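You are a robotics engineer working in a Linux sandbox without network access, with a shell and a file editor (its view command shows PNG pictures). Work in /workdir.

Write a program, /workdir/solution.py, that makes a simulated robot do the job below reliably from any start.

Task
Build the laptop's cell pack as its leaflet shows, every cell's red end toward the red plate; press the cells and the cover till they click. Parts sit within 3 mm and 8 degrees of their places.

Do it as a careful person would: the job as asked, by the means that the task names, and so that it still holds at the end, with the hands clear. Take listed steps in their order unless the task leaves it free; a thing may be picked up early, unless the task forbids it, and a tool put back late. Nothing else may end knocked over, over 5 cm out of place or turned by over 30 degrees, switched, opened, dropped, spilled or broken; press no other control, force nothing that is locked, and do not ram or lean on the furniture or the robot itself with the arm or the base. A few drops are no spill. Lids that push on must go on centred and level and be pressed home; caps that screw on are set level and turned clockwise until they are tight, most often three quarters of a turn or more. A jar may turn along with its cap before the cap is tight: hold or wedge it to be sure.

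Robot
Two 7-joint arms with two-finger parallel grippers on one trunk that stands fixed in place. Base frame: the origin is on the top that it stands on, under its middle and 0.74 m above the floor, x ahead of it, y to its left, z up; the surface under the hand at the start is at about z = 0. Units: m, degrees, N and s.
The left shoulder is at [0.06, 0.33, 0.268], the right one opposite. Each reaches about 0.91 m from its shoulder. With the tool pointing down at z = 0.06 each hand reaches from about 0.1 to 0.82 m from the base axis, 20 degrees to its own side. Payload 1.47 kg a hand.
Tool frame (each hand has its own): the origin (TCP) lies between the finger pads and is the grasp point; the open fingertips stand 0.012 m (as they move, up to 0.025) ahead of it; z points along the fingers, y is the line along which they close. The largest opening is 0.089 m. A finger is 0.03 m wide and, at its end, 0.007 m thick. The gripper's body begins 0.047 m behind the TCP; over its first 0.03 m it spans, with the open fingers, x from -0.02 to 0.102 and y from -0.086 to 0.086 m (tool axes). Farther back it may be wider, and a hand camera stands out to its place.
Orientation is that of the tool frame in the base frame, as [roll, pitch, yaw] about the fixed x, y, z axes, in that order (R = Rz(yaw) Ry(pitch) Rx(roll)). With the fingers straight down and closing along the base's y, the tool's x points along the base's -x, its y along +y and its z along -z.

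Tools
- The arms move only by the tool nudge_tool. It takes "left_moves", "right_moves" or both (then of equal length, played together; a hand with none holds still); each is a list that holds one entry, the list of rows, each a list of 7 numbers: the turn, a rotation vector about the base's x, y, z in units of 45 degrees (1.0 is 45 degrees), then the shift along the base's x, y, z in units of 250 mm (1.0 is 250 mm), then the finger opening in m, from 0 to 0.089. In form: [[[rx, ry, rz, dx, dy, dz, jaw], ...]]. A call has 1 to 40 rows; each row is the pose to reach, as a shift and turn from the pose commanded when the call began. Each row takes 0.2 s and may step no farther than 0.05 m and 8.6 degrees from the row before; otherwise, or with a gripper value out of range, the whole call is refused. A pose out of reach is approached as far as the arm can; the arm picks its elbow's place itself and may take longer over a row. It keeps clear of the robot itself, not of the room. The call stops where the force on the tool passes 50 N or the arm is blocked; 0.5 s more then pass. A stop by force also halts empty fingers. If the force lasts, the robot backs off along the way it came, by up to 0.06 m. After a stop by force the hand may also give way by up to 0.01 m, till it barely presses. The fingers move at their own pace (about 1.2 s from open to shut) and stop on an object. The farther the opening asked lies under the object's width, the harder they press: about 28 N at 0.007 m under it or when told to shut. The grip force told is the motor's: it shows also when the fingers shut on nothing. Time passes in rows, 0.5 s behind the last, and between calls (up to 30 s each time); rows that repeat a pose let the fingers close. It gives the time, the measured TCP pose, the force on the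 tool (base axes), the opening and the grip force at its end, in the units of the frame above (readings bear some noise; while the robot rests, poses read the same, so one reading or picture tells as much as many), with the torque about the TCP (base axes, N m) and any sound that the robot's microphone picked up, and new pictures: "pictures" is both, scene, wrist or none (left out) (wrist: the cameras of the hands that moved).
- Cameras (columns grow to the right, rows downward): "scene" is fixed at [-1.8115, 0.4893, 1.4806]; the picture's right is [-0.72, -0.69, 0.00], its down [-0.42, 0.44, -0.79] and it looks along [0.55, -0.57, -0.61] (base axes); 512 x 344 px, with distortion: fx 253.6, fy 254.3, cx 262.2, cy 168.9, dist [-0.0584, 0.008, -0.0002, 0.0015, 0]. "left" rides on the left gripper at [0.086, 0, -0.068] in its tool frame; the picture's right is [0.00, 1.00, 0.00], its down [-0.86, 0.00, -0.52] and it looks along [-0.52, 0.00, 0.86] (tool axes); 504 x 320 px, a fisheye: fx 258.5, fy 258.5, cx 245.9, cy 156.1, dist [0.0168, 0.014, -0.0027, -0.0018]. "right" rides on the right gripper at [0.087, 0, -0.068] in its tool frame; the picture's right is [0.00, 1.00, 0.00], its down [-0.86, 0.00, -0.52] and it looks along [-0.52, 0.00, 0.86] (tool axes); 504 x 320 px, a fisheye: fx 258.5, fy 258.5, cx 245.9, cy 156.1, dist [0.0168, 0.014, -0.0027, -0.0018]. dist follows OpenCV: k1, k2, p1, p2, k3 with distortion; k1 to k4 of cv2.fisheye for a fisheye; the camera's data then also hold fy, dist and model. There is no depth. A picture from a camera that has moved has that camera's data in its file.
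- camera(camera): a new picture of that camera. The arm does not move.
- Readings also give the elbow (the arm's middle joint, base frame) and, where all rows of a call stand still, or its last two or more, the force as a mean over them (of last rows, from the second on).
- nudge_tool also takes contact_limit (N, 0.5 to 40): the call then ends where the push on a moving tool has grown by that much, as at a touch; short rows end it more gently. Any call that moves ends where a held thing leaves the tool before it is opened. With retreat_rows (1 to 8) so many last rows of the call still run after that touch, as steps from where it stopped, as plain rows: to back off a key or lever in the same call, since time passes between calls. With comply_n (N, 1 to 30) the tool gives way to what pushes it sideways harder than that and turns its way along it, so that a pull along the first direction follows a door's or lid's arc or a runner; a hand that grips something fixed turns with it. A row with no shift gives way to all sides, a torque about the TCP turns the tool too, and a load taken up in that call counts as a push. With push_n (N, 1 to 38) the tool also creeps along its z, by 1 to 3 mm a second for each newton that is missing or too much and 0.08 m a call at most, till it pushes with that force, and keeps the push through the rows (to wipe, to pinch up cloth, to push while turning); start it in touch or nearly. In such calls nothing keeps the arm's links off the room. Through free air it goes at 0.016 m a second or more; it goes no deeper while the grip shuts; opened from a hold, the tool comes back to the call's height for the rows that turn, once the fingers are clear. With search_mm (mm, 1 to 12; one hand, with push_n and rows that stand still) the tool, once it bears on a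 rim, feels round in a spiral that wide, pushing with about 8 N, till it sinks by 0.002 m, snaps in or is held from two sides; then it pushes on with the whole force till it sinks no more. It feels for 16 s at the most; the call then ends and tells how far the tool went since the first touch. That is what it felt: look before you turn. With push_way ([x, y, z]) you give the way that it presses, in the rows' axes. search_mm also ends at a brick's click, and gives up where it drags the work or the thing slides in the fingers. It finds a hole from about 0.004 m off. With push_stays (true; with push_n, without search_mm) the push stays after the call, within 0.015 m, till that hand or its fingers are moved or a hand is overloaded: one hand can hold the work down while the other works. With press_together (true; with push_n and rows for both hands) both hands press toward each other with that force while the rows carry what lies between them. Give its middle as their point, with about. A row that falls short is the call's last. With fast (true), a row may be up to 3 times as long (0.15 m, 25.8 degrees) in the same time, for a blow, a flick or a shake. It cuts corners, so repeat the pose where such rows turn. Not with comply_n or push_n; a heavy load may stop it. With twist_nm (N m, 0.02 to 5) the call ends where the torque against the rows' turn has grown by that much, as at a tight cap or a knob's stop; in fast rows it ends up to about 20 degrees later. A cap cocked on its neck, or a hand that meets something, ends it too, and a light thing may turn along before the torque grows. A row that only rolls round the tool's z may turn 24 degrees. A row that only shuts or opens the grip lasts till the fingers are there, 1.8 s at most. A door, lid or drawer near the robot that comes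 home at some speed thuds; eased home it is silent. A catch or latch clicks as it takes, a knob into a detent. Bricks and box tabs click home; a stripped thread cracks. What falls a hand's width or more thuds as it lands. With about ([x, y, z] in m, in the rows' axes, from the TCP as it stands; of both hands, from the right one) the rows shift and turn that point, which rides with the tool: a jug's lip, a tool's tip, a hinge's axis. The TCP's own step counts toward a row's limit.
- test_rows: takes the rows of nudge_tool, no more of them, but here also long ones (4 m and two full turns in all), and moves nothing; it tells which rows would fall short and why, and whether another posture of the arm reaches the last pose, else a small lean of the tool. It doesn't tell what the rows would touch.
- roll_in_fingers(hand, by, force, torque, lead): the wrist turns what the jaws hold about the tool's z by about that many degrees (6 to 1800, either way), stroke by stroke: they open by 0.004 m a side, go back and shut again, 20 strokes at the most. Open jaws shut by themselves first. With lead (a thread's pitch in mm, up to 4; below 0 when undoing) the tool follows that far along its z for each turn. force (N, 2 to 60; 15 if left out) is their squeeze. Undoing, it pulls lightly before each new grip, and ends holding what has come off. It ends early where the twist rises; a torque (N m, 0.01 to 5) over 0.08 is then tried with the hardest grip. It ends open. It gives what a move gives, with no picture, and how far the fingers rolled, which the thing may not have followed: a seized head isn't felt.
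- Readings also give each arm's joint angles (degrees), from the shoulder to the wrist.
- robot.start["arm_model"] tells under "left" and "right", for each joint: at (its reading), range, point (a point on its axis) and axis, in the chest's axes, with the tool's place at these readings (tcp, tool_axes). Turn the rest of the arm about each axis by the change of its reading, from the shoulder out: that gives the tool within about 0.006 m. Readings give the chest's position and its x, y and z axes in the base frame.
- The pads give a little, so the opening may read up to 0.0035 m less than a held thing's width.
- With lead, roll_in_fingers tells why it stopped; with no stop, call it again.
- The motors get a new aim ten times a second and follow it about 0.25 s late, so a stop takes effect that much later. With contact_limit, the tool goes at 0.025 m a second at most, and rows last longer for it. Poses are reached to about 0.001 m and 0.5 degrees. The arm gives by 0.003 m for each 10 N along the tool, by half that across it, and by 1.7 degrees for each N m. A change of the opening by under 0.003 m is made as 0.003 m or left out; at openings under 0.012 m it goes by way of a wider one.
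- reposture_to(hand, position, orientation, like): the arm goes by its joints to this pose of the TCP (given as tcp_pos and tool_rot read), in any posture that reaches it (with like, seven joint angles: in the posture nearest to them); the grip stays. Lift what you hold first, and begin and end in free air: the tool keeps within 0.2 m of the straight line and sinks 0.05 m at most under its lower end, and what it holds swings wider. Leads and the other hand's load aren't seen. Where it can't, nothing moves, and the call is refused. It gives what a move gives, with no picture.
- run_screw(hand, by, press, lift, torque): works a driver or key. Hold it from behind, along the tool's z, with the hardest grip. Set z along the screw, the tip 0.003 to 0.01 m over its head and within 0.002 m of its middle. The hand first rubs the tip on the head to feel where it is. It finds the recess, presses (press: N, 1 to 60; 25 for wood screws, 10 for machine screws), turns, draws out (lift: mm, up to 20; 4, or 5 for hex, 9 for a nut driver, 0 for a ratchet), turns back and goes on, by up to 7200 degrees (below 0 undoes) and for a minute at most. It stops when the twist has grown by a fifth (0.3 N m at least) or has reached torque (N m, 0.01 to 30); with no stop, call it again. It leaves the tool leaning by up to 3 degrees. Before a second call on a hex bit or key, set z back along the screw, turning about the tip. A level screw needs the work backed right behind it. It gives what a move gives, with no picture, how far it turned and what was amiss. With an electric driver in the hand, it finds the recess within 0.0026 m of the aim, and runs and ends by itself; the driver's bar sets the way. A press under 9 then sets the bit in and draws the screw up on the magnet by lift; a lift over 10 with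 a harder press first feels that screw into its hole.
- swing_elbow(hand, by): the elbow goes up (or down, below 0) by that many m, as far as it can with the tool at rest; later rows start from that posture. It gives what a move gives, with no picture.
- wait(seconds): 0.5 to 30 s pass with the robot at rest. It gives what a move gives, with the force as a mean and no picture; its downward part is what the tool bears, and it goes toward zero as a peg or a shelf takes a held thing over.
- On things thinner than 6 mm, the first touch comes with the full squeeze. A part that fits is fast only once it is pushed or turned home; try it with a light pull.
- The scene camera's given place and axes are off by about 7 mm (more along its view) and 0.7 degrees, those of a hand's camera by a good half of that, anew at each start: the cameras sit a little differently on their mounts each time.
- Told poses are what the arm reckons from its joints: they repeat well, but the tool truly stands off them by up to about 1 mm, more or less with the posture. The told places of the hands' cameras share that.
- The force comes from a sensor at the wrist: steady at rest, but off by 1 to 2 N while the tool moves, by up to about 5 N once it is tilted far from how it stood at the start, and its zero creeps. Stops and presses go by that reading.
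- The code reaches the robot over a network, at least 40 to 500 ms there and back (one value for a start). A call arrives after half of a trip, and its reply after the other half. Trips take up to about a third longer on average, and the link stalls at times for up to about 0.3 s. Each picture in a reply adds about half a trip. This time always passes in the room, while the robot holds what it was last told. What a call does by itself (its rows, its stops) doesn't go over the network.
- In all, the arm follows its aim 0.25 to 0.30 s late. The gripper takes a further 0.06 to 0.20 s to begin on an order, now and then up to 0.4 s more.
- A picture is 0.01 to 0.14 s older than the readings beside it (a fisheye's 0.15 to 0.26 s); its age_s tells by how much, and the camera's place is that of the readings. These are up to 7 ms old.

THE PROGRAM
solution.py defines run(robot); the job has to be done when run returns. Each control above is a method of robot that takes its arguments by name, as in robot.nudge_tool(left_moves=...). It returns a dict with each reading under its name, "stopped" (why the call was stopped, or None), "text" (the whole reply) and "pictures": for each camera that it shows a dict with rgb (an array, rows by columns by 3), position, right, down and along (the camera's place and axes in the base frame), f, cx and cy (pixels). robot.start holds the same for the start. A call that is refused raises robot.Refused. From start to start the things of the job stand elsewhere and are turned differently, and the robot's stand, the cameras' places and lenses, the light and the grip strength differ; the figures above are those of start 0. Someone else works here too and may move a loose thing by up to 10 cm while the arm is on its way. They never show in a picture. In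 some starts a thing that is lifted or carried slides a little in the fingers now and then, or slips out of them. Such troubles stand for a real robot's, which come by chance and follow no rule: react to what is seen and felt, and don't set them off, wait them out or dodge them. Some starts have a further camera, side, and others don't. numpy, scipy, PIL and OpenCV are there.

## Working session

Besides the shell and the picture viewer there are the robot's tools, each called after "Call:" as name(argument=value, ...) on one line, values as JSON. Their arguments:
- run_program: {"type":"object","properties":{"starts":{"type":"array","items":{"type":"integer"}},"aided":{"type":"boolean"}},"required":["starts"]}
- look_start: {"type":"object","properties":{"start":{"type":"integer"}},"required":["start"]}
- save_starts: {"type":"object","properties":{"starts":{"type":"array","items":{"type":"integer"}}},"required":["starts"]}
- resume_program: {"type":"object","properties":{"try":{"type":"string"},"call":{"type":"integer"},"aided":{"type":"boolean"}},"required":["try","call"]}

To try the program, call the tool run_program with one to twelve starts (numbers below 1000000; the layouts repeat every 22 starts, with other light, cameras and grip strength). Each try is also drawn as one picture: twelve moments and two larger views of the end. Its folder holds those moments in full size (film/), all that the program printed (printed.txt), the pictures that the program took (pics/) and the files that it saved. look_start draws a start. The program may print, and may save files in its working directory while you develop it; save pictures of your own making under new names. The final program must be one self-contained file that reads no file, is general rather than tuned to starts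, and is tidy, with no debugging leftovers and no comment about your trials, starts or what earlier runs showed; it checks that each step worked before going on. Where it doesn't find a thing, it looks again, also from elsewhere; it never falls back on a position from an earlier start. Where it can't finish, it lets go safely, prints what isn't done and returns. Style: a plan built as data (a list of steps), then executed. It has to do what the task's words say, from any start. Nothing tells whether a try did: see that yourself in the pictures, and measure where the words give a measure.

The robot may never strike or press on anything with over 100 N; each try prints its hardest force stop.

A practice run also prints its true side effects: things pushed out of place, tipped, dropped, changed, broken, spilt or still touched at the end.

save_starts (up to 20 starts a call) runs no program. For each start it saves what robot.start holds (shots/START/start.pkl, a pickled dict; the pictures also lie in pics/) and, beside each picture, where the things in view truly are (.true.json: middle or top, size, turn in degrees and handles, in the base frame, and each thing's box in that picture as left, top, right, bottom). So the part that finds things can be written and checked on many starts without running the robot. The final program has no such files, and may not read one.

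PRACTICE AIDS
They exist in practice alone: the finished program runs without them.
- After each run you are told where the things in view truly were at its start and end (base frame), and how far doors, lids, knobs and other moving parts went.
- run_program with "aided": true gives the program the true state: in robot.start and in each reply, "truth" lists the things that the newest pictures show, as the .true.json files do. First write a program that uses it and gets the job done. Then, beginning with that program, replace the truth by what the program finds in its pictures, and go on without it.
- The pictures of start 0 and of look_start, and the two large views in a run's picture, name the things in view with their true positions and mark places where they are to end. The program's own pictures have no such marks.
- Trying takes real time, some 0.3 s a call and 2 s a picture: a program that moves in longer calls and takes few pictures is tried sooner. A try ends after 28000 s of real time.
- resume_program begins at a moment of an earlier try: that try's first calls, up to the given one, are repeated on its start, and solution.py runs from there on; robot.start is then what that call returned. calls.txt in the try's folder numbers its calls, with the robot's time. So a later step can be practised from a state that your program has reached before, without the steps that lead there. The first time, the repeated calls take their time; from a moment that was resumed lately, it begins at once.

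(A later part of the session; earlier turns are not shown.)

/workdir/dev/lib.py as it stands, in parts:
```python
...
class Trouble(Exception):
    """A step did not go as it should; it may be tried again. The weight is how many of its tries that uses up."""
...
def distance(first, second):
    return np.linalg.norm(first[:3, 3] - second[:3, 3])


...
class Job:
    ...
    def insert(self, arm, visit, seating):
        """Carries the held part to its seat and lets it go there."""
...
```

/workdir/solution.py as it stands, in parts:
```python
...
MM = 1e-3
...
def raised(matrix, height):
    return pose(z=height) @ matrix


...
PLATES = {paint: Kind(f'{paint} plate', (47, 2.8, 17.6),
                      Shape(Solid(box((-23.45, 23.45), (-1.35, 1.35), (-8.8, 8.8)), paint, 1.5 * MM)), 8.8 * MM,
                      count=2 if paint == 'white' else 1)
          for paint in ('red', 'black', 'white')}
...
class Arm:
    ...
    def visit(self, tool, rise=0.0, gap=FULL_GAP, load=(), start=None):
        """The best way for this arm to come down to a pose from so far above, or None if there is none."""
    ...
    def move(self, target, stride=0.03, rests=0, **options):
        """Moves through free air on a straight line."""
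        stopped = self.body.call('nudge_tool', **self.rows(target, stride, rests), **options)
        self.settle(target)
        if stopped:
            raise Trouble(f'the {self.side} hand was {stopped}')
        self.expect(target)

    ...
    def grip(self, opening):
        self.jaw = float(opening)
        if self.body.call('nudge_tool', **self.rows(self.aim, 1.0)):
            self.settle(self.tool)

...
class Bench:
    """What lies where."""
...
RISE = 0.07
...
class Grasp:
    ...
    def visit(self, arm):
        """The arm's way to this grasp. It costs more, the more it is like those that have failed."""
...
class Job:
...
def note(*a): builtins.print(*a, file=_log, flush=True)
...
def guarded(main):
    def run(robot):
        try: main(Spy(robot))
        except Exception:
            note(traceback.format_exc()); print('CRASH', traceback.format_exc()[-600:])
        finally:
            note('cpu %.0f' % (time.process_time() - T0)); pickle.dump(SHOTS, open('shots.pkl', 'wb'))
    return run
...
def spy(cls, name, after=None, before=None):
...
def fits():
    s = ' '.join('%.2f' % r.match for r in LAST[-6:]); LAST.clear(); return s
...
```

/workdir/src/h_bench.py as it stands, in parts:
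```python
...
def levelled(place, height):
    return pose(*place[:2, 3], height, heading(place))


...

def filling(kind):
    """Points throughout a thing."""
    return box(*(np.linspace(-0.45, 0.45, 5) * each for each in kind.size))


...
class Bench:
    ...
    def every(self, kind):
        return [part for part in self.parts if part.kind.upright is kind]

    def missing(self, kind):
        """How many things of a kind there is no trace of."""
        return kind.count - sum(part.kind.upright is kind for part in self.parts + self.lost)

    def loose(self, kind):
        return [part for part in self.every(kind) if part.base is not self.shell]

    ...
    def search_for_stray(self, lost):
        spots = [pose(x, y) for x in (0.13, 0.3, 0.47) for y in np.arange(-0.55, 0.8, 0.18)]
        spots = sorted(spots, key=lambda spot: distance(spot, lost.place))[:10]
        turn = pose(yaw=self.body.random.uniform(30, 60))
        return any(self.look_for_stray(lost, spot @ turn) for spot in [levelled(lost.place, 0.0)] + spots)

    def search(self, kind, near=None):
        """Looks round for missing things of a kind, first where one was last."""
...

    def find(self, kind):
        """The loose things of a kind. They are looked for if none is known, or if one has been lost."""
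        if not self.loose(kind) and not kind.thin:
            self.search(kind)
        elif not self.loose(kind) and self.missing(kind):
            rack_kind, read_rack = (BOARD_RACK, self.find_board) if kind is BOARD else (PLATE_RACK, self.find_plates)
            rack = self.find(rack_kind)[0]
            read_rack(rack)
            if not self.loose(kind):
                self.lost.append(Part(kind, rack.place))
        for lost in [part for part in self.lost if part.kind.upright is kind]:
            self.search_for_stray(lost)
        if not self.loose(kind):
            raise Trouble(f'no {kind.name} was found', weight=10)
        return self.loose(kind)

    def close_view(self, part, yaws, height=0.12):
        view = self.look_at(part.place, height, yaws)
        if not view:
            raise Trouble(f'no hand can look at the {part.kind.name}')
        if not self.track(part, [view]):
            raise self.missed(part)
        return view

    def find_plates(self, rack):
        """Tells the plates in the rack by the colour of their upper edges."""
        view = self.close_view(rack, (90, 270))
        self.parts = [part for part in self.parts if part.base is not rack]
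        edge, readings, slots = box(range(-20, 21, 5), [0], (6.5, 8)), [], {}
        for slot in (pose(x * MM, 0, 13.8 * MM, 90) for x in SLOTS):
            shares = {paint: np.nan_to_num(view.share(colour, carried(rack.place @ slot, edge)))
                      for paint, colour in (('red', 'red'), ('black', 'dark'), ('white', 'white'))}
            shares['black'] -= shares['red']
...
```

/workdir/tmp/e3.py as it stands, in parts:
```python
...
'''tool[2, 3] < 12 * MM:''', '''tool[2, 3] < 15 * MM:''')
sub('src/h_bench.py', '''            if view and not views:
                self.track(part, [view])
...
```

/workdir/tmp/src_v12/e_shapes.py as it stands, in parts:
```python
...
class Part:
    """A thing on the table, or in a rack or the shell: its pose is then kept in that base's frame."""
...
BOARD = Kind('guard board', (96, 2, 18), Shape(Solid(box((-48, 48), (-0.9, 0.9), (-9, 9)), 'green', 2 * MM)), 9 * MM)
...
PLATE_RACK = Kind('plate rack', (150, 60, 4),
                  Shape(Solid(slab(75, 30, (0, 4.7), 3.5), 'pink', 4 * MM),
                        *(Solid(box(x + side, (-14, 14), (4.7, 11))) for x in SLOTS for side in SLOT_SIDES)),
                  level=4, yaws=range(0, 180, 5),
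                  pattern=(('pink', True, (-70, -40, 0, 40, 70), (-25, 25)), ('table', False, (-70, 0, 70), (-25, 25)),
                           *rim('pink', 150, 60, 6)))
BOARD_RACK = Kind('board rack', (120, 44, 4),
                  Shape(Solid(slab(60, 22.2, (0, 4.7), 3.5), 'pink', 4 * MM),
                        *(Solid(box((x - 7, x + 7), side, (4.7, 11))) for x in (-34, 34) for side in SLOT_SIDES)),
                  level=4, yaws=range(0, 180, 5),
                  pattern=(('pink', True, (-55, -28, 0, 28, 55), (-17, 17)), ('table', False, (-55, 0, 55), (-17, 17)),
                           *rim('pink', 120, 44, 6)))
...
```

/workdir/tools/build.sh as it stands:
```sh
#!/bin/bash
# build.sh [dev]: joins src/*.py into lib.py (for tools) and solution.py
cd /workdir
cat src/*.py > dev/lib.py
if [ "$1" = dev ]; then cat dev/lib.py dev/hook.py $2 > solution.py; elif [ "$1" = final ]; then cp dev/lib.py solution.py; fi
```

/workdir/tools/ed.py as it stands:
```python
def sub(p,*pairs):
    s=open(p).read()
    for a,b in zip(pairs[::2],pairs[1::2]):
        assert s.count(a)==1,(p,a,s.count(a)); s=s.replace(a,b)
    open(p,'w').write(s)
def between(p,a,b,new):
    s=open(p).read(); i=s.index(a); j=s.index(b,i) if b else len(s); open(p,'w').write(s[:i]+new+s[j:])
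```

```bash
cd /workdir; cp -r src tmp/src_v13; python3 - <<'E'
import sys; sys.path.insert(0,'tools')
from ed import *
between('src/h_bench.py','    def find(self, kind):','    def close_view(', '''    def find(self, kind):
        """The loose things of a kind. They are looked for if none is known, or if one has been lost."""
        if not self.loose(kind) and not kind.thin:
            self.search(kind)
        elif not self.loose(kind) and self.missing(kind):
            rack = self.read_rack(kind)
            if not self.loose(kind):
                self.lost.append(Part(kind, rack.place))
        for lost in [part for part in self.lost if part.kind.upright is kind]:
            if not self.back_in_rack(lost):
                self.search_for_stray(lost)
        if not self.loose(kind):
            raise Trouble(f'no {kind.name} was found', weight=10)
        return self.loose(kind)

    def read_rack(self, kind):
        """Sees what stands in the rack that holds a kind of thin part; gives the rack."""
        rack = self.find(rack_for(kind))[0]
        (self.find_board if kind is BOARD else self.find_plates)(rack)
        return rack

    def back_in_rack(self, lost):
        """Whether a thin part was lost over its rack and has dropped back into it."""
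        kind = lost.kind.upright
        if any(distance(levelled(lost.place, 0.0), rack.place) < 0.06 for rack in self.every(rack_for(kind))):
            self.lost.remove(lost)
            with suppress(Trouble):
                self.read_rack(kind)
            self.lost += [lost] if self.missing(kind) else []
        return lost not in self.lost

''')
sub('src/h_bench.py','''def filling(kind):''','''def rack_for(kind):
    return BOARD_RACK if kind is BOARD else PLATE_RACK


def filling(kind):''')
E
cat src/f_finding.py; cat src/e_shapes.py | sed -n 95,185p
```

```text
# ---------------------------------------------------------------- finding things

PITCH = 3 * MM
TABLE_GRID = lattice(np.arange(-0.06, 0.9, PITCH), np.arange(-0.9, 1.1, PITCH))


def overhead(views, level, steepest=1.3):
    """A grid of points at a level above the table, and maps of the colours seen there (a half where unseen)."""
    eyes = np.array([view.camera[:3, 3] for view in views])
    low, high = (eyes[:, :2] - steepest * eyes[:, 2:]).min(0), (eyes[:, :2] + steepest * eyes[:, 2:]).max(0)
    rows, columns = (slice(*np.searchsorted(line, [low[k], high[k]]))
                     for k, line in enumerate((TABLE_GRID[:, 0, 0], TABLE_GRID[0, :, 1])))
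    points = TABLE_GRID[rows, columns] + [0, 0, level]
    total, maps = np.full(points.shape[:2], 1e-6, np.float32), {}
    for view, eye in zip(views, eyes):
        slant = np.linalg.norm(points[..., :2] - eye[:2], axis=-1) / eye[2]
        weight = np.float32((slant < steepest) * view.shows(points, 2) / (1 + slant ** 2) ** 3)
        pixels = view.pixels(points)
        total += weight
        for colour, image in view.classes.items():
            maps[colour] = maps.get(colour, 0.5e-6) + weight * sample(image, pixels)
    return points, {colour: cv2.GaussianBlur(each / total, (0, 0), 0.7) for colour, each in maps.items()}, total > 1e-5


def spot(views, kind, least=0.3, steepest=1.3):
    """The places where the colours match a kind's pattern, with their scores; the best first."""
    points, maps, seen = overhead(views, kind.level * MM, steepest)
    pad = int(max(kind.size) * MM / 2 / PITCH) + 10
    maps = {colour: np.pad(each, pad, constant_values=0.5) for colour, each in maps.items()}
    best, yaws = np.zeros(seen.shape, np.float32), np.zeros(seen.shape)
    for yaw in kind.yaws:
        score = np.ones_like(best)
        for colour, wanted, xs, ys in kind.pattern:
            shifts = np.rint(carried(pose(yaw=yaw), box(xs, ys, [0]))[:, :2] / PITCH).astype(int) + pad
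            share = sum(maps[colour][i:i + seen.shape[0], j:j + seen.shape[1]] for i, j in shifts) / len(shifts)
            score *= share if wanted else 1 - 0.8 * share
        yaws[score > best] = yaw
        best = np.maximum(best, score)
    best *= seen
    found = []
    while best.max(initial=0) > least and len(found) < 12:
        peak = np.unravel_index(best.argmax(), best.shape)
        place = pose(*points[peak][:2], kind.height, yaws[peak])
        found.append((float(best[peak]), place))
        best[(abs(carried(inverse(place), points)[..., :2]) < np.array(kind.size[:2]) * MM * [0.6, 0.8]).all(-1)] = 0
    return found


def shown_on(view, colour, grid, covers, unseen):
    """A map of a colour over a grid of points on the table, with another value where these covers hide them."""
    masked = copy(view)
    masked.covers = view.covers + covers
    return np.where(masked.shows(grid), sample(view.classes[colour], view.pixels(grid)), unseen).astype(np.float32)


def colour_cue(kind, covers, view, grid):
    """Where a picture has a thin part's colour, and a function that scores poses of the part by how much of that they
    cover. What lies behind the covers, or in a patch too wide for the part, counts next to nothing."""
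    colour = 'pale' if kind.paint == 'white' else kind.paint
    gains = shown_on(view, colour, grid, covers, 0.27) - 0.3
    patches = gains > 0 if colour == 'black' else sample(view.classes[colour], view.pixels(grid)) > 0.3
    wide = cv2.morphologyEx(np.uint8(patches), cv2.MORPH_OPEN, np.ones((20, 20), np.uint8))
    gains[cv2.dilate(wide, np.ones((5, 5), np.uint8)) > 0] = gains[[0, -1]] = gains[:, [0, -1]] = -0.03
    gains = cv2.GaussianBlur(gains, (0, 0), 0.6)
    along = np.linspace(-0.45, 0.45, 9) * kind.size[0]
    border = np.vstack([box(along, [0], (-7, 7)), box(along[[0, -1]], [0], (-2.5, 2.5))])

    def score(cells, facing):
        return np.sqrt(facing @ (kind.size[1] / np.array(kind.size))) * sample(gains, cells(border)).mean(1)

    return gains > 0.2, score


def strip_cue(view, grid):
    """The like for the black plate by its strip, which is lighter than the plate all round it."""
    dim = shown_on(view, 'dim', grid, [], 0.5)
    rims = np.vstack([box((-20, -11, 0, 11, 20), [0], (-7, 7)), box((-19, 19), [0], [0]), box([0], [0], (-4.5, 4.5))])
    discs = np.vstack([box((-13, -9.2, 9.2, 13), [0], (-1.8, 1.8)), box((-3, 3), [0], [0])])

    def score(cells, facing):
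        contrast = np.sort(sample(dim, cells(rims)))[:, :3].mean(1) - np.sort(sample(dim, cells(discs)))[:, -3:].mean(1)
        return facing[:, 1] * np.maximum(contrast, -0.05)

    holes = cv2.morphologyEx(dim, cv2.MORPH_BLACKHAT, np.ones((9, 9), np.uint8))
    return cv2.morphologyEx(holes, cv2.MORPH_OPEN, np.ones((3, 3), np.uint8)) > 0.25, score


def strewn(views, kind, cue, middle, reach, ground, random):
    """Poses near a point in which a thin part, standing or not, suits a cue in all pictures, with their scores; the
    best first. The ground tells how high the part may lie at any points."""
    pitch, size = 1.5 * MM, np.array(kind.size) * MM
    grid = lattice(*(np.arange(each - reach - 0.05, each + reach + 0.05, pitch) for each in middle[:2]))
    eyes = [view.camera[:3, 3] for view in views]
    hints, scorers = zip(*(cue(view, grid) for view in views))
    seeds = np.vstack([grid[hint] + (eye - grid[hint]) * 9 * MM / eye[2] for eye, hint in zip(eyes, hints)])
    seeds = seeds[(abs(seeds - middle)[:, :2] < reach).all(1)]
    if not len(seeds):
        return []

    def posed(states):
        places = np.tile(np.eye(4), (len(states), 1, 1))
        places[:, :3, :3] = turn_z(states[:, 3]) @ turn_y(states[:, 4]) @ turn_x(states[:, 5])
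        places[:, :2, 3] = states[:, :2]
        places[:, 2, 3] = abs(places[:, 2, :3]) @ size / 2 + np.clip(states[:, 2], 0, ground(places[:, :3, 3]))
        return places

    def scores(states):
        places, total = posed(states), 0
        axes, middles = places[:, :3, :3], places[:, :3, 3]
        for eye, score in zip(eyes, scorers):
            def cells(probes):
                points = middles[:, None] + probes @ axes.transpose(0, 2, 1)
                behind = eye + (points - eye) * eye[2] / (eye[2] - points[..., 2:])
                return (behind - grid[0, 0])[..., 1::-1] / pitch

            total += score(cells, abs(np.einsum('ni,nij->nj', unit(eye - middles), axes)))
        return total / len(views)

    states = random.uniform([-0.004, -0.004, -0.02, -1.6, -0.1, -1.6], [0.004, 0.004, 0.022, 1.6, 0.1, 1.6], (20000, 6))
    along = turn_z(states[:, 3])[:, :2, 0] * random.uniform(-0.012, 0.012, (len(states), 1))
    states[:, :2] += random.choice(seeds[:, :2], len(states)) + along
    for kept, scale in zip((600, 300, 120, 60, 30, 24, 24, 24, 24), np.geomspace(1.2, 0.15, 9)):
        states = states[np.argsort(-scores(states))]
        groups = np.c_[states[:, :2] // (0.1 / np.sqrt(kept)), abs(states[:, 5]) > 0.8]
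        states, count = states[np.sort(np.unique(groups, axis=0, return_index=True)[1])[:kept]], 25 + 2400 // kept
        steps = random.normal(0, scale, (len(states), count, 6)) * [0.004, 0.004, 0.004, 0.12, 0.08, 0.3]
        trials = states[:, None] + steps * (random.random(steps.shape) < 0.6) * (np.arange(count) > 0)[:, None]
        states = trials[np.arange(len(states)), scores(trials.reshape(-1, 6)).reshape(-1, count).argmax(1)]
    return sorted(zip(scores(states), posed(states)), key=lambda each: -each[0])



def rim(colour, length, width, beyond):
    """Pattern rows that ask for another colour beyond each side of a rectangle."""
    along, across = np.linspace(-0.4, 0.4, 4) * length, (-width / 4, width / 4)
    return tuple(row for way in (1, -1) for row in ((colour, False, along, (way * (width / 2 + beyond),)),
                                                    (colour, False, (way * (length / 2 + beyond),), across)))


def shell_solids():
    solids = [Solid(slab(108.3, 28.95, (0, 4.7), 1), 'case', 4 * MM),
              Solid(box((-106.7, 106.7), (-26.8, 26.8), (4.6, 11.5)), 'case', 4 * MM)]
    solids += [Solid(box((-101.5, 101.5), (y - 1.2, y + 1.2), (2, 11))) for y in (20.2, -2, -24.2)]
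    solids += [Solid(box((-106, 106), (y - 0.6, y + 0.6), (2, 11.4))) for y in (-26, 26)]
    solids += [Solid(box((x - 0.7, x + 0.7), (-26.7, 26.7), (2, 11.4))) for x in (-106, 106)]
    return solids


def mark_solids():
    """The red squares with a white plus on the shell's floor."""
    solids = []
    for x, y in product((-51, 18, 87), (-11.9, 10.3)):
        middle = np.array([x, y, 2.2]) * MM
        solids += [Solid(middle + box((-5.4, 5.4), (-5.7, 5.7), (-0.03, -0.02)), 'red'),
                   Solid(middle + box((-4, 4), (-0.96, 0.96), (-0.01, 0)), 'white', 1.5 * MM),
                   Solid(middle + box((-0.96, 0.96), (-4, 4), (-0.01, 0)), 'white', 1.5 * MM)]
    return solids


def strip_solids():
    """The bright strip on each face of a plate: two discs and a bar."""
    for y, paint in ((-1.37, 'front strip'), (1.36, 'rear strip')):
        ends = np.vstack([carried(pose(yaw=90), disc(y + thick, 4.4)) for thick in (0, 0.01)])
        yield from (Solid(ends + [x * MM, 0, 0], paint, 1.5 * MM) for x in (-11.1, 11.1))
        yield Solid(box((-11, 11), (y, y + 0.01), (-1.7, 1.7)), paint)


SHELL = Kind('shell', (218, 58, 12), Shape(*shell_solids()), level=8, yaws=range(0, 180, 4),
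             pattern=(('dark', True, range(-100, 101, 25), (-24, 24)), ('table', False, (-102, 102), (-20, 0, 20)),
                      ('white', False, (-48, -16, 0, 16, 48), (-13, 13)), *rim('dark', 218, 58, 9)))
COVER = Kind('cover', (218, 58, 20), Shape(Solid(box((-109, 109), (-29, 29), (-10, 9.9))),
                                           Solid(box((-52, 52), (-19, 19), (10, 10.05)), 'white', 1.5 * MM)),
             10 * MM, level=18, yaws=range(0, 180, 4), trusted=0.9,
             pattern=(('dark', True, (-100, -80, -62), (-22, 0, 22)), ('dark', True, (62, 80, 100), (-22, 0, 22)),
                      ('white', True, (-48, -25, 0, 25, 48), (-14, 14)), *rim('white', 218, 58, 8)))
CELL = Kind('cell', (65, 18.4, 18.4),
            Shape(Solid(np.vstack([disc(-32.5, 8.8), disc(-32.1, 9.2), disc(21.9, 9.2)]), 'green'),
                  Solid(np.vstack([disc(21.9, 9.2), disc(32.1, 9.2), disc(32.5, 8.8)]), 'red')),
            9.2 * MM, level=10, yaws=range(0, 360, 10), trusted=0.8, count=6,
            pattern=(('green', True, (-26, -16, -6), (-4, 4)), ('green', True, (4, 14), (-4, 4)),
                     ('red', True, (27,), (-3, 3)), ('green', False, (-20, 0, 15), (-16, 16)),
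                     ('green', False, (-44, 30), (0,)), ('white', False, (-20, 0, 20), (-16, 16))))
PLATES = {paint: Kind(f'{paint} plate', (47, 2.8, 17.6),
                      Shape(Solid(box((-23.45, 23.45), (-1.35, 1.35), (-8.8, 8.8)), paint, 1.5 * MM)), 8.8 * MM,
                      count=2 if paint == 'white' else 1)
          for paint in ('red', 'black', 'white')}
BOARD = Kind('guard board', (96, 2, 18), Shape(Solid(box((-48, 48), (-0.9, 0.9), (-9, 9)), 'green', 2 * MM)), 9 * MM)
THIN = (*PLATES.values(), BOARD)
# The black plate does not stand out against the shell, but its strip does.
FACES = {kind: Shape(*kind.shape.solids, *(strip_solids() if kind.paint == 'black' else ())) for kind in THIN}
LYING = {kind: replace(kind, size=(kind.size[0], kind.size[2], kind.size[1]), height=kind.size[1] * MM / 2, proper=kind,
                       shape=Shape(*(solid.moved(inverse(ON_SIDE)) for solid in FACES[kind].solids))) for kind in THIN}
LEANING = {kind: replace(kind, proper=kind) for kind in THIN}
INVERTED_BOARD = replace(BOARD, proper=BOARD)
SLOTS = (-60, -20, 20, 60)
SLOT_SIDES = np.array([(-4, -1.8), (1.8, 4)])
PLATE_RACK = Kind('plate rack', (150, 60, 4),
                  Shape(Solid(slab(75, 30, (0, 4.7), 3.5), 'pink', 4 * MM),
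                        *(Solid(box(x + side, (-14, 14), (4.7, 11))) for x in SLOTS for side in SLOT_SIDES)),
                  level=4, yaws=range(0, 180, 5),
                  pattern=(('pink', True, (-70, -40, 0, 40, 70), (-25, 25)), ('table', False, (-70, 0, 70), (-25, 25)),
                           *rim('pink', 150, 60, 6)))
BOARD_RACK = Kind('board rack', (120, 44, 4),
                  Shape(Solid(slab(60, 22.2, (0, 4.7), 3.5), 'pink', 4 * MM),
                        *(Solid(box((x - 7, x + 7), side, (4.7, 11))) for x in (-34, 34) for side in SLOT_SIDES)),
                  level=4, yaws=range(0, 180, 5),
                  pattern=(('pink', True, (-55, -28, 0, 28, 55), (-17, 17)), ('table', False, (-55, 0, 55), (-17, 17)),
                           *rim('pink', 120, 44, 6)))
CELL_REST = Kind('cell rest', (140, 80, 4),
                 Shape(Solid(slab(70, 40, (0, 4.7), 3.5), 'pink', 4 * MM),
                       *(Solid(box((x + side - 1, x + side + 1), (-22, 22), (4.7, 7.7)))
                         for x in (-50, 0, 50) for side in (-9, 9))),
                 level=4, yaws=range(0, 180, 5), count=2,
                 pattern=(('pink', True, (-65, -25, 25, 65), (-35, 35)), ('table', False, (-65, 0, 65), (-35, 35)),
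                          *rim('pink', 140, 80, 6)))
STAND = Kind('stand', (420, 193, 265),
             Shape(Solid(np.vstack([box((-212, 212), (0, 195), (-50, 0)), box((-212, 212), (135, 140), (265,))]))),
             yaws=range(-130, -49, 2),
             pattern=(('white', True, range(-200, 201, 40), (8,)), ('table', True, range(-200, 201, 40), (-6,)),
                      ('table', True, (-225, 225), (0,)), ('white', True, (-198, 198), (10,))))
```

```bash
cd /workdir; cat > dev/back.py <<'E'
# stress: thin parts drop back into their racks and the stray search misses them; empty racks are read too
_take = Job.take; DONE = set(); BLIND = [0]
def take_(self, grasp, visit, *later):
    _take(self, grasp, visit, *later)
    arm = visit.arm; k = grasp.part.kind
    if k.thin and k not in DONE:
        DONE.add(k); BLIND[0] = 1; note('!! forced drop', k.name)
        arm.move(raised(arm.aim, -RISE + 3 * MM)); arm.grip(0.012); arm.move(raised(arm.aim, RISE - 3 * MM)); arm.grip(0.0)
Job.take = take_
_look = Bench.look_for_stray
def look_(self, lost, place):
    if BLIND[0]: BLIND[0] = 0; return None
    return _look(self, lost, place)
Bench.look_for_stray = look_
spy(Bench, 'back_in_rack', lambda r, s, lost: note('!! back', lost.kind.name, r))
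_carry = Job.carry_out
def carry_(self, step):
    if step.name == 'cell 1':
        b = self.bench; kept = list(b.parts)
        b.parts = [p for p in b.parts if not p.kind.thin]
        for k in (BOARD, PLATES['red']): b.read_rack(k)
        note('!! empty racks read as', [p.kind.name for p in b.parts if p.kind.thin], fits())
        b.parts = kept
        raise KeyError('enough')
    return _carry(self, step)
Job.carry_out = carry_
run = guarded(run)
E
tools/build.sh dev dev/back.py; cat tools/rep.sh; python3 -c "import ast;ast.parse(open('solution.py').read())"
```

```text
#!/bin/bash
# rep.sh batch: troubles and doubtful checks of each run
for d in $(ls -d /workdir/runs/${1}_*); do
  echo "$(basename $d): $(tail -1 $d/printed.txt | cut -c1-80) | $(grep -o '#[0-9]* t[0-9]*' $d/log.txt | tail -1) $(tail -1 $d/log.txt | cut -c1-40) refused $(grep -c REFUSED $d/log.txt) offers $(grep -c '   book' $d/log.txt)"
  awk '/== STEP/{s=$3" "$4} /!! |CHANGED|wiggled| lay_down| shove| upend/{print "    " NR, s, substr($0,2,130)} /   book.*ERR/{ t=$0; sub(/.*ERR\[/,"",t); split(t,e,/[ |]/); if (e[1]^2>6.25 || e[3]^2>9) print "    " NR, s, substr($0,3,100)} /calibrated.*False/{print "    " NR, substr($0,3,50)}' $d/log.txt | sed 's/TROUBLE in //' | head -${2:-12}
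done
```

Call:
run_program(starts=[12,3,16], aided=true)

```text
start 12: the program ran to its end; ended at 1650 s after 808 calls; force stops 0; side effects: none; picture: runs/063_start12/film.png
truly, at the start (base frame, m): lower battery shell middle [0.267, -0.083, 0.006], turned -89.0 degrees; black contact plate middle [0.352, 0.167, 0.014], turned -88.0 degrees; white contact plate middle [0.35, 0.247, 0.014], turned -88.0 degrees; white contact plate middle [0.354, 0.127, 0.014], turned -88.0 degrees; red contact plate middle [0.351, 0.207, 0.014], turned -88.0 degrees; green guard board middle [0.347, -0.296, 0.014], turned -72.0 degrees; green lithium cell middle [0.096, 0.19, 0.009], turned 86.0 degrees; green lithium cell middle [0.186, -0.022, 0.009], turned 96.0 degrees; green lithium cell middle [0.135, -0.14, 0.009], turned 17.0 degrees; green lithium cell middle [0.451, -0.256, 0.009], turned 83.0 degrees; green lithium cell middle [0.349, -0.399, 0.009], turned 15.0 degrees; green lithium cell middle [0.192, -0.27, 0.013], turned 172.0 degrees; battery cover middle [0.352, -0.065, 0.01], turned -88.0 degrees; battery leaflet middle [0.508, 0.041, 0.133], turned -89.0 degrees; pink plate rack middle [0.352, 0.187, 0.006], turned -88.0 degrees; pink board rack middle [0.347, -0.296, 0.006], turned -72.0 degrees
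truly, at the end (base frame, m): lower battery shell middle [0.267, -0.082, 0.006], turned -89.0 degrees; black contact plate middle [0.264, 0.021, 0.011], turned -89.0 degrees; white contact plate middle [0.265, -0.048, 0.011], turned -89.0 degrees; white contact plate middle [0.267, -0.117, 0.011], turned -89.0 degrees; red contact plate middle [0.268, -0.186, 0.011], turned -89.0 degrees; green guard board middle [0.348, -0.295, 0.014], turned -72.0 degrees; green lithium cell middle [0.096, 0.19, 0.009], turned 86.0 degrees; green lithium cell middle [0.186, -0.022, 0.009], turned 96.0 degrees; green lithium cell middle [0.135, -0.14, 0.009], turned 17.0 degrees; green lithium cell middle [0.451, -0.256, 0.009], turned 83.0 degrees; green lithium cell middle [0.349, -0.399, 0.009], turned 15.0 degrees; green lithium cell middle [0.192, -0.27, 0.013], turned 172.0 degrees; battery cover middle [0.352, -0.065, 0.01], turned -88.0 degrees
red plate: the red plate has slipped out
red plate: the red plate does not lie in its seat
black plate: the black plate has slipped out
black plate: the black plate does not lie in its seat
first white plate: the white plate has slipped out
first white plate: the white plate does not lie in its seat
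guard board: the guard board has slipped out
guard board: the guard board does not lie in its seat
guard board: no guard board was found
guard board: no guard board was found
guard board: no guard board was found
Not done: guard board, cell 1, cell 2, cell 3, cell 4, cell 5, cell 6, cover

start 3: the program ran to its end; ended at 2334 s after 677 calls; force stops 0; side effects: none; picture: runs/063_start3/film.png
truly, at the start (base frame, m): lower battery shell middle [0.164, 0.032, 0.006], turned -114.0 degrees; black contact plate middle [0.373, 0.241, 0.014], turned -71.0 degrees; white contact plate middle [0.348, 0.317, 0.014], turned -71.0 degrees; white contact plate middle [0.386, 0.203, 0.014], turned -71.0 degrees; red contact plate middle [0.361, 0.279, 0.014], turned -71.0 degrees; green guard board middle [0.427, -0.135, 0.014], turned -90.0 degrees; green lithium cell middle [0.232, 0.372, 0.009], turned -26.0 degrees; green lithium cell middle [0.493, 0.265, 0.009], turned 88.0 degrees; green lithium cell middle [0.436, 0.004, 0.009], turned -153.0 degrees; green lithium cell middle [0.154, -0.186, 0.009], turned 16.0 degrees; green lithium cell middle [0.421, -0.312, 0.009], turned -95.0 degrees; green lithium cell middle [0.35, -0.202, 0.009], turned -20.0 degrees; battery cover middle [0.311, 0.039, 0.01], turned -88.0 degrees; battery leaflet middle [0.612, -0.089, 0.133], turned -94.0 degrees; pink plate rack middle [0.367, 0.26, 0.006], turned -71.0 degrees; pink board rack middle [0.427, -0.135, 0.006], turned -90.0 degrees
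truly, at the end (base frame, m): lower battery shell middle [0.108, -0.046, 0.006], turned -114.0 degrees; black contact plate middle [0.15, 0.049, 0.011], turned -114.0 degrees; white contact plate middle [0.347, 0.316, 0.014], turned -71.0 degrees; white contact plate middle [0.386, 0.203, 0.014], turned -71.0 degrees; red contact plate middle [0.064, -0.139, 0.011], turned 66.0 degrees; green guard board middle [0.427, -0.135, 0.014], turned -90.0 degrees; green lithium cell middle [0.232, 0.372, 0.009], turned -26.0 degrees; green lithium cell middle [0.493, 0.265, 0.009], turned 88.0 degrees; green lithium cell middle [0.436, 0.004, 0.009], turned -153.0 degrees; green lithium cell middle [0.154, -0.186, 0.009], turned 16.0 degrees; green lithium cell middle [0.421, -0.312, 0.009], turned -95.0 degrees; green lithium cell middle [0.35, -0.202, 0.009], turned -20.0 degrees; battery cover middle [0.311, 0.039, 0.01], turned -88.0 degrees
red plate: the red plate has slipped out
red plate: the red plate does not lie in its seat
red plate: the shell or the red plate has moved
black plate: the black plate has slipped out
black plate: the black plate does not lie in its seat
first white plate: the white plate has slipped out
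first white plate: the white plate does not lie in its seat
first white plate: the white plate could not be taken where it was
first white plate: the white plate could not be taken where it was
first white plate: the white plate could not be taken where it was
first white plate: the white plate could not be taken where it was
first white plate: the white plate could not be taken where it was
first white plate: the white plate could not be taken where it was
first white plate: the white plate could not be taken where it was
first white plate: the white plate could not be taken where it was
first white plate: the white plate could not be taken where it was
first white plate: the white plate could not be taken where it was
first white plate: the white plate could not be taken where it was
first white plate: the white plate could not be taken where it was
first white plate: the white plate could not be taken where it was
first white plate: the white plate could not be taken where it was
first white plate: the white plate could not be taken where it was
first white plate: the white plate could not be taken where it was
first white plate: the white plate could not be taken where it was
first white plate: the white plate could not be taken where it was
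first white plate: the white plate could not be taken where it was
first white plate: the white plate could not be taken where it was
first white plate: the white plate could not be taken where it was
first white plate: the white plate could not be taken where it was
first white plate: the white plate could not be taken where it was
first white plate: the white plate could not be taken where it was
first white plate: the white plate could not be taken where it was
first white plate: the white plate could not be taken where it was
first white plate: the white plate could not be taken where it was
first white plate: the white plate could not be taken where it was
Not done: first white plate, second white plate, guard board, cell 1, cell 2, cell 3, cell 4, cell 5, cell 6, cover

start 16: the program ran to its end; ended at 2548 s after 1117 calls; force stops 3, the hardest at 50 N; side effects: keys space tipped; keys space was pushed out of place; keys space was dropped, not set down; picture: runs/063_start16/film.png
truly, at the start (base frame, m): lower battery shell middle [0.162, 0.014, 0.006], turned -48.0 degrees; black contact plate middle [0.355, 0.218, 0.014], turned -87.0 degrees; white contact plate middle [0.351, 0.298, 0.014], turned -87.0 degrees; white contact plate middle [0.356, 0.178, 0.014], turned -87.0 degrees; red contact plate middle [0.353, 0.258, 0.014], turned -87.0 degrees; green guard board middle [0.321, -0.214, 0.014], turned -86.0 degrees; green lithium cell middle [0.35, 0.391, 0.009], turned 102.0 degrees; green lithium cell middle [0.433, 0.249, 0.009], turned 92.0 degrees; green lithium cell middle [0.453, 0.143, 0.009], turned 88.0 degrees; green lithium cell middle [0.446, 0.044, 0.009], turned 98.0 degrees; green lithium cell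 middle [0.506, -0.208, 0.009], turned -177.0 degrees; green lithium cell middle [0.158, -0.222, 0.014], turned 140.0 degrees; battery cover middle [0.369, 0.005, 0.01], turned -89.0 degrees; battery leaflet middle [0.625, 0.135, 0.133], turned -94.0 degrees; pink plate rack middle [0.354, 0.238, 0.006], turned -87.0 degrees; pink cell rest middle [0.258, 0.25, 0.004], turned -90.0 degrees
truly, at the end (base frame, m): lower battery shell middle [0.162, 0.013, 0.006], turned -47.0 degrees; black contact plate middle [0.09, 0.088, 0.011], turned -48.0 degrees; white contact plate middle [0.351, 0.298, 0.014], turned -87.0 degrees; white contact plate middle [0.356, 0.179, 0.014], turned -87.0 degrees; red contact plate middle [0.23, -0.064, 0.011], turned 133.0 degrees; green guard board middle [0.321, -0.214, 0.014], turned -86.0 degrees; green lithium cell middle [0.405, 0.403, 0.009], turned 102.0 degrees; green lithium cell middle [0.433, 0.249, 0.009], turned 92.0 degrees; green lithium cell middle [0.453, 0.143, 0.009], turned 88.0 degrees; green lithium cell middle [0.446, 0.044, 0.009], turned 98.0 degrees; green lithium cell middle [0.506, -0.208, 0.009], turned -177.0 degrees; green lithium cell middle [0.158, -0.222, 0.014], turned 140.0 degrees; battery cover middle [0.369, 0.005, 0.01], turned -89.0 degrees; pink board rack middle [0.321, -0.214, 0.006], turned -86.0 degrees; letter y keycap middle [0.326, -0.352, 0.006], turned 80.0 degrees; letter m keycap middle [0.274, -0.352, 0.006], turned -105.0 degrees
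 plate
red plate: the fingers do not get down beside the red plate
red plate: the fingers do not get down beside the red plate
red plate: the red plate could not be taken where it was
red plate: the fingers do not get down beside the red plate
red plate: the fingers do not get down beside the red plate
red plate: the fingers do not get down beside the red plate
red plate: the red plate could not be taken where it was
red plate: the fingers do not get down beside the red plate
red plate: the fingers do not get down beside the red plate
red plate: the fingers do not get down beside the red plate
red plate: the red plate could not be taken where it was
black plate: the black plate has slipped out
black plate: the black plate does not lie in its seat
first white plate: the white plate has slipped out
first white plate: the white plate does not lie in its seat
first white plate: the white plate could not be taken where it was
first white plate: the white plate could not be taken where it was
first white plate: the white plate has slipped out
first white plate: the white plate has slipped out
first white plate: the white plate has slipped out
first white plate: the white plate has slipped out
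first white plate: the white plate could not be taken where it was
first white plate: the white plate has slipped out
first white plate: the white plate does not tip over
first white plate: the white plate does not tip over
first white plate: the white plate does not tip over
first white plate: the white plate does not tip over
first white plate: the white plate does not tip over
first white plate: the white plate does not tip over
first white plate: the white plate does not tip over
first white plate: the white plate does not tip over
first white plate: the white plate does not tip over
first white plate: the white plate does not tip over
first white plate: the white plate does not tip over
first white plate: the white plate does not tip over
first white plate: the white plate does not tip over
first white plate: the white plate does not tip over
first white plate: the white plate does not tip over
first white plate: the white plate does not tip over
first white plate: the white plate does not tip over
first white plate: the white plate does not tip over
first white plate: the white plate does not tip over
first white plate: the white plate does not tip over
Not done: first white plate, second white plate, guard board, cell 1, cell 2, cell 3, cell 4, cell 5, cell 6, cover
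```

```bash
cd /workdir; for s in 12 3 16; do echo "== $s"; grep -n -E '!! |strays|racked|== STEP' runs/063_start$s/log.txt | cut -c1-210 | head -48; done
```

```text
== 12
72:   racked [('guard board', '(-0.1 -0.6 14.0|180.0)')]
74:== STEP red plate cpu 32
80:   racked [('red plate', '(20.0 0.0 13.8|-90.0)'), ('white plate', '(60.0 0.0 13.8|-90.0)'), ('black plate', '(-20.0 0.0 13.8|-90.0)'), ('white plate', '(-60.0 0.0 13.8|-90.0)')]
96:!! forced drop red plate
105:!! TROUBLE in line_up : the red plate has slipped out
109:== STEP red plate cpu 33
127:   strays [26, 27, 28] 0.07 m0.49 (271.0 -191.2 4.4|1.8) t15 
132:   strays [26, 27, 28, 29, 30] 0.00 m0.12 (263.8 -182.0 2.4|1.4) t90 
133:!! TROUBLE in press_home : the red plate does not lie in its seat
135:== STEP red plate cpu 36
136:!! back red plate False
143:   strays [31, 32, 33] 0.04 m0.34 (274.3 -183.1 2.1|1.3) t90 
148:   strays [31, 32, 33, 34, 35] 0.02 m0.31 (274.2 -182.7 2.2|0.5) t90 
155:   strays [36, 37, 38] 0.04 m0.39 (269.6 -183.6 3.1|1.2) t90 
160:   strays [36, 37, 38, 39, 40] 0.02 m0.34 (271.5 -190.9 12.0|1.0) t0 
164:   strays [41]  
171:   strays [42, 43, 44]  
180:   strays [45, 46, 47]  
188:   strays [48, 49, 50]  
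198:   strays [51, 52, 53]  
199:   strays []  
207:   strays [54, 55]  
217:   strays [56, 57, 58]  
226:   strays [59, 60, 61] 0.32 m0.75 (351.7 206.8 13.0|1.3) t0 | 0.05 m0.37 (337.6 205.6 27.4|4.9) t0 | 0.02 m0.25 (391.3 209.7 13.4|7.1) t0 
234:   strays [59, 60, 61, 62, 63] 0.24 m0.62 (351.2 206.9 13.0|1.5) t0 
236:!! stray red plate standing (351.2 206.9 13.5|1.5) t0 raw z13.0 ERR[ 0.21 -1.09 -0.5 ] tilt0
270:== STEP black plate cpu 58
288:!! forced drop black plate
296:!! TROUBLE in line_up : the black plate has slipped out
300:== STEP black plate cpu 59
318:   strays [73, 74, 75] 0.08 m0.47 (352.3 113.1 8.7|0.8) t5 | 0.05 m0.43 (280.9 -72.4 7.4|-89.0) t0 | 0.03 m0.38 (258.9 -26.2 7.6|90.0) t0 
326:   strays [73, 74, 75, 76, 77] 0.06 m0.41 (362.2 119.7 4.7|3.0) t72 | 0.02 m0.33 (375.5 135.8 12.5|-77.1) t134 | 0.01 m0.18 (375.5 141.1 5.2|88.0) t90 
333:   strays [73, 74, 75, 78, 79]  
334:!! TROUBLE in press_home : the black plate does not lie in its seat
336:== STEP black plate cpu 73
337:!! back black plate False
344:   strays [80, 81, 82] 0.07 m0.50 (281.1 -91.3 7.8|89.4) t0 | 0.07 m0.45 (347.4 118.9 4.6|1.0) t90 | 0.05 m0.46 (280.7 -4.7 8.0|-89.6) t0 
349:   strays [80, 81, 82, 83, 84] 0.02 m0.31 (259.1 -96.1 1.4|87.9) t90 
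357:   strays [80, 81, 82, 85, 86] 0.03 m0.35 (377.1 143.8 28.0|-91.9) t63 | 0.03 m0.33 (323.3 149.7 9.5|92.1) t0 | 0.03 m0.34 (347.2 117.7 6.9|1.8) t43 
364:   strays [80, 81, 82, 87, 88] 0.03 m0.38 (282.6 -1.5 4.5|-89.6) t12 | 0.02 m0.29 (279.2 -23.8 1.3|89.9) t90 
371:   strays [89, 90, 91] 0.07 m0.43 (352.8 110.1 12.7|1.4) t0 | 0.04 m0.41 (299.9 111.8 12.9|88.7) t0 | 0.04 m0.36 (266.0 -33.8 13.6|0.1) t1 
379:   strays [89, 90, 91, 92, 93] 0.03 m0.33 (380.7 148.4 9.4|90.2) t34 | 0.02 m0.30 (365.0 116.9 7.8|2.0) t31 | 0.02 m0.28 (362.1 122.7 13.6|-3.8) t0 
384:   strays [89, 90, 91, 94, 95] 0.04 m0.38 (351.7 113.1 9.3|1.5) t3 | 0.04 m0.39 (303.4 156.8 11.5|-89.9) t21 | 0.01 m0.24 (299.3 135.5 8.8|-90.3) t0 
389:   strays [89, 90, 91, 96, 97] 0.02 m0.30 (267.2 -28.4 10.3|0.5) t0 
399:   strays [98, 99, 100] 0.04 m0.40 (244.4 81.4 10.9|-0.5) t9 | 0.02 m0.25 (218.2 114.6 9.2|-89.4) t0 | 0.01 m0.22 (41.4 24.5 9.1|-65.4) t0 
404:   strays [98, 99, 100, 101, 102] 0.02 m0.31 (250.3 80.2 9.1|-0.6) t0 
412:   strays [103, 104, 105] 0.23 m0.80 (353.8 167.0 13.1|1.4) t0 | 0.06 m0.43 (358.4 246.9 12.8|2.6) t25 | 0.03 m0.31 (378.7 224.9 10.8|-88.6) t15 
420:   strays [103, 104, 105, 106, 107] 0.11 m0.68 (353.6 167.1 13.4|1.5) t0 | 0.02 m0.24 (380.7 152.4 7.8|-87.7) t14 | 0.02 m0.25 (390.2 205.7 6.1|91.6) t90 
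== 3
69:   racked [('guard board', '(-0.0 -0.6 14.0|179.8)')]
71:== STEP red plate cpu 38
76:   racked [('white plate', '(-60.0 0.0 13.8|-90.0)'), ('white plate', '(60.0 0.0 13.8|-90.0)'), ('red plate', '(20.0 0.0 13.8|-90.0)'), ('black plate', '(-20.0 0.0 13.8|-90.0)')]
91:!! forced drop red plate
100:!! TROUBLE in line_up : the red plate has slipped out
104:== STEP red plate cpu 39
124:   strays [26, 27, 28]  
125:!! TROUBLE in press_home : the red plate does not lie in its seat
126:== STEP red plate cpu 41
127:!! back red plate False
136:   strays [29, 30, 31] 0.03 m0.40 (132.9 -3.8 8.8|-24.4) t0 
145:   strays [32, 33, 34]  
152:   strays [35] 0.09 m0.61 (77.1 -126.3 3.8|-24.1) t50 
158:   strays [35, 36, 37]  
165:   strays [38, 39, 40]  
175:   strays [41, 42, 43]  
188:   strays [44, 45, 46]  
196:   strays [47, 48, 49] 0.28 m0.74 (360.2 280.0 12.4|19.0) t1 
204:   strays [47, 48, 49, 50, 51] 0.29 m0.73 (360.1 279.5 13.4|18.8) t4 
206:!! stray red plate standing (360.1 279.5 13.7|-161.2) t4 raw z13.4 ERR[-0.94  0.52 -0.32] tilt0
224:!! TROUBLE in line_up : the shell or the red plate has moved
226:== STEP red plate cpu 57
247:== STEP black plate cpu 57
262:!! forced drop black plate
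270:!! TROUBLE in line_up : the black plate has slipped out
274:== STEP black plate cpu 58
292:   strays [62, 63, 64] 0.06 m0.43 (250.0 176.1 13.0|-2.6) t12 | 0.05 m0.41 (100.6 -56.8 8.8|-25.8) t0 | 0.04 m0.39 (269.3 178.8 8.1|1.6) t16 
300:   strays [62, 63, 64, 65, 66] 0.03 m0.37 (255.6 176.4 6.4|0.4) t40 
308:   strays [62, 63, 64, 67, 68] 0.02 m0.29 (97.1 -71.1 12.3|-16.2) t90 | 0.00 m0.11 (45.8 -0.7 8.2|-82.3) t0 | 0.00 m0.07 (31.7 -13.7 12.3|-52.7) t90 
309:!! TROUBLE in press_home : the black plate does not lie in its seat
311:== STEP black plate cpu 71
312:!! back black plate False
319:   strays [69, 70, 71] 0.06 m0.43 (257.9 183.1 6.5|-0.1) t90 | 0.06 m0.54 (112.5 -32.0 12.3|65.7) t90 | 0.03 m0.32 (100.8 -56.9 8.9|-25.0) t0 
327:   strays [69, 70, 71, 72, 73] 0.02 m0.30 (257.4 183.6 6.2|0.3) t90 
333:   strays [69, 70, 71, 74, 75] 0.02 m0.30 (101.2 -58.1 8.2|-24.6) t0 
343:   strays [76, 77, 78] 0.03 m0.30 (100.9 -65.5 1.4|-23.3) t90 | 0.02 m0.30 (121.3 -0.6 12.4|-23.2) t0 | 0.01 m0.16 (28.1 39.1 18.0|-28.1) t0 
354:   strays [79, 80, 81] 0.12 m0.56 (211.2 270.2 9.7|-81.8) t40 | 0.06 m0.42 (217.7 210.0 9.4|90.6) t0 | 0.04 m0.34 (99.7 282.5 8.8|41.7) t0 
361:   strays [79, 80, 81, 82, 83]  
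367:   strays [79, 80, 81, 84, 85] 0.02 m0.35 (249.1 181.0 11.9|0.3) t0 | 0.01 m0.27 (218.8 218.5 7.8|90.1) t0 | 0.01 m0.19 (216.5 228.4 9.5|91.2) t0 
368:   strays [79, 80, 81] 0.05 m0.42 (102.4 296.0 3.5|54.1) t71 | 0.04 m0.33 (114.2 313.9 11.1|-108.5) t48 | 0.03 m0.30 (112.4 315.7 2.0|75.1) t90 
375:   strays [86, 87, 88] 0.09 m0.59 (400.2 -130.4 8.0|-91.5) t135 | 0.06 m0.46 (261.4 -116.5 7.0|1.0) t30 | 0.02 m0.29 (411.3 -95.9 5.8|90.3) t90 
380:   strays [86, 87, 88, 89, 90] 0.05 m0.47 (401.6 -157.1 6.4|91.2) t39 | 0.01 m0.21 (411.3 -113.9 9.3|-91.2) t0 
385:   strays [86, 87, 88, 91, 92] 0.01 m0.27 (274.8 -124.4 7.4|0.5) t90 
392:   strays [93, 94, 95] 0.08 m0.49 (353.3 203.4 9.9|-69.5) t14 | 0.06 m0.37 (402.6 234.9 9.7|-69.3) t41 | 0.04 m0.32 (379.2 194.9 5.6|19.8) t90 
397:   strays [93, 94, 95, 96, 97] 0.04 m0.35 (391.7 199.4 5.7|19.5) t90 | 0.02 m0.30 (354.2 203.3 8.9|-71.0) t0 | 0.00 m0.00 (360.4 211.0 -4.4|-68.7) t0 
405:   strays [93, 94, 95, 98, 99] 0.08 m0.63 (372.3 240.6 13.3|19.4) t0 | 0.03 m0.35 (390.5 269.9 9.7|-71.2) t40 | 0.03 m0.30 (404.3 229.5 9.9|-70.8) t39 
410:   strays [93, 94, 95, 100, 101] 0.07 m0.48 (394.0 194.4 9.1|19.1) t26 | 0.02 m0.26 (403.6 218.8 4.7|108.9) t90 
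414:   strays [102] 0.28 m0.75 (210.5 -165.9 11.0|88.2) t38 | 0.23 m0.66 (236.9 -242.2 23.1|9.1) t43 | 0.22 m0.65 (254.7 -245.9 12.0|2.7) t13 
== 16
76:   racked [('guard board', '(-0.2 -0.6 14.0|-179.8)')]
78:== STEP red plate cpu 38
83:   racked [('white plate', '(60.0 0.0 13.8|-90.0)'), ('red plate', '(20.0 0.0 13.8|-90.0)'), ('white plate', '(-60.0 0.0 13.8|-90.0)'), ('black plate', '(-20.0 0.0 13.8|-90.0)')]
98:!! forced drop red plate
106:!! TROUBLE in line_up : the red plate has slipped out
110:== STEP red plate cpu 38
128:   strays [28, 29, 30] 0.02 m0.31 (234.1 -66.1 11.5|42.2) t0 
129:!! TROUBLE in press_home : the red plate does not lie in its seat
130:== STEP red plate cpu 40
131:!! back red plate False
138:   strays [31, 32, 33] 0.08 m0.52 (238.2 -67.0 10.0|46.1) t31 
143:   strays [31, 32, 33, 34, 35] 0.05 m0.47 (237.4 -63.8 5.1|39.7) t27 
150:   strays [36, 37, 38] 0.09 m0.54 (233.4 -67.6 5.6|44.1) t27 
155:   strays [36, 37, 38, 39, 40] 0.05 m0.44 (233.6 -67.9 6.0|44.1) t27 
164:   strays [41, 42, 43]  
171:   strays [44, 45, 46] 0.08 m0.55 (238.7 -70.3 10.3|41.7) t38 
176:   strays [44, 45, 46, 47, 48] 0.04 m0.47 (239.2 -69.7 10.5|41.6) t37 
185:   strays [49, 50] 0.02 m0.28 (235.2 -72.9 26.1|42.1) t90 
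192:   strays [51, 52, 53] 0.29 m0.71 (352.7 258.6 14.4|1.7) t1 
197:   strays [51, 52, 53, 54, 55] 0.22 m0.62 (352.3 258.4 13.6|2.4) t0 
199:!! stray red plate standing (352.3 258.4 13.5|2.4) t0 raw z13.6 ERR[ 0.27  0.35 -0.5 ] tilt0
214:!! STOP 148 stopped (left hand): the held thing left the tool; the commanded pose is now the measured one
215:!! TROUBLE in travel : the left arm was stopped on its way: stopped (left hand): the held thing left the tool; the commanded pose is now the measured one
226:   strays [58, 59, 60] 0.69 m0.93 (232.5 -73.9 10.7|-95.5) t73 | 0.03 m0.29 (248.8 -61.6 12.9|-3.2) t109 
231:   strays [58, 59, 60, 61, 62] 0.70 m0.95 (232.3 -74.1 10.9|84.7) t72 | 0.03 m0.27 (248.6 -61.1 12.5|-2.0) t72 | 0.02 m0.24 (242.3 -54.0 12.1|41.7) t31 
233:!! stray red plate lying (232.3 -74.1 11.1|84.7) t26 raw z10.9 ERR[-0.67 -0.09  0.11] tilt107
234:== STEP red plate cpu 62
248:!! STOP 171 stopped in row 2 (left hand): the held thing left the tool; the commanded pose is now the measured one
249:!! TROUBLE in move : the left hand was stopped in row 2 (left hand): the held thing left the tool; the commanded pose is now the measured one
260:   strays [65, 66, 67] 0.75 m0.97 (247.9 -83.6 1.8|54.9) t90 | 0.04 m0.31 (245.3 -62.5 1.6|-37.5) t90 
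265:   strays [65, 66, 67, 68, 69] 0.76 m0.98 (247.8 -83.7 1.7|54.8) t90 | 0.03 m0.32 (230.4 -68.8 13.2|43.7) t90 
267:!! stray red plate lying (247.8 -83.7 1.4|54.8) t0 raw z1.7 ERR[-0.18  0.29 -0.6 ] tilt90
268:== STEP red plate cpu 71
278:!! TROUBLE in take : the fingers do not get down beside the red plate
280:== STEP red plate cpu 76
290:!! TROUBLE in take : the fingers do not get down beside the red plate
292:== STEP red plate cpu 81
305:!! TROUBLE in take : the fingers do not get down beside the red plate
307:== STEP red plate cpu 86
326:   strays [76, 77, 78] 0.76 m0.97 (236.6 -97.4 1.8|54.3) t90 | 0.06 m0.39 (230.3 -67.6 6.8|42.9) t0 | 0.03 m0.29 (256.9 -94.7 1.6|-37.1) t90 
331:   strays [76, 77, 78, 79, 80] 0.76 m0.98 (236.5 -97.4 1.9|54.3) t90 | 0.02 m0.29 (257.0 -94.7 1.8|-36.3) t90 
334:!! stray red plate lying (236.5 -97.4 1.4|54.3) t0 raw z1.9 ERR[-0.46  0.56 -0.6 ] tilt90
335:!! TROUBLE in fetch : the red plate could not be taken where it was
337:== STEP red plate cpu 100
347:!! TROUBLE in take : the fingers do not get down beside the red plate
349:== STEP red plate cpu 105
359:!! TROUBLE in take : the fingers do not get down beside the red plate
361:== STEP red plate cpu 110
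```

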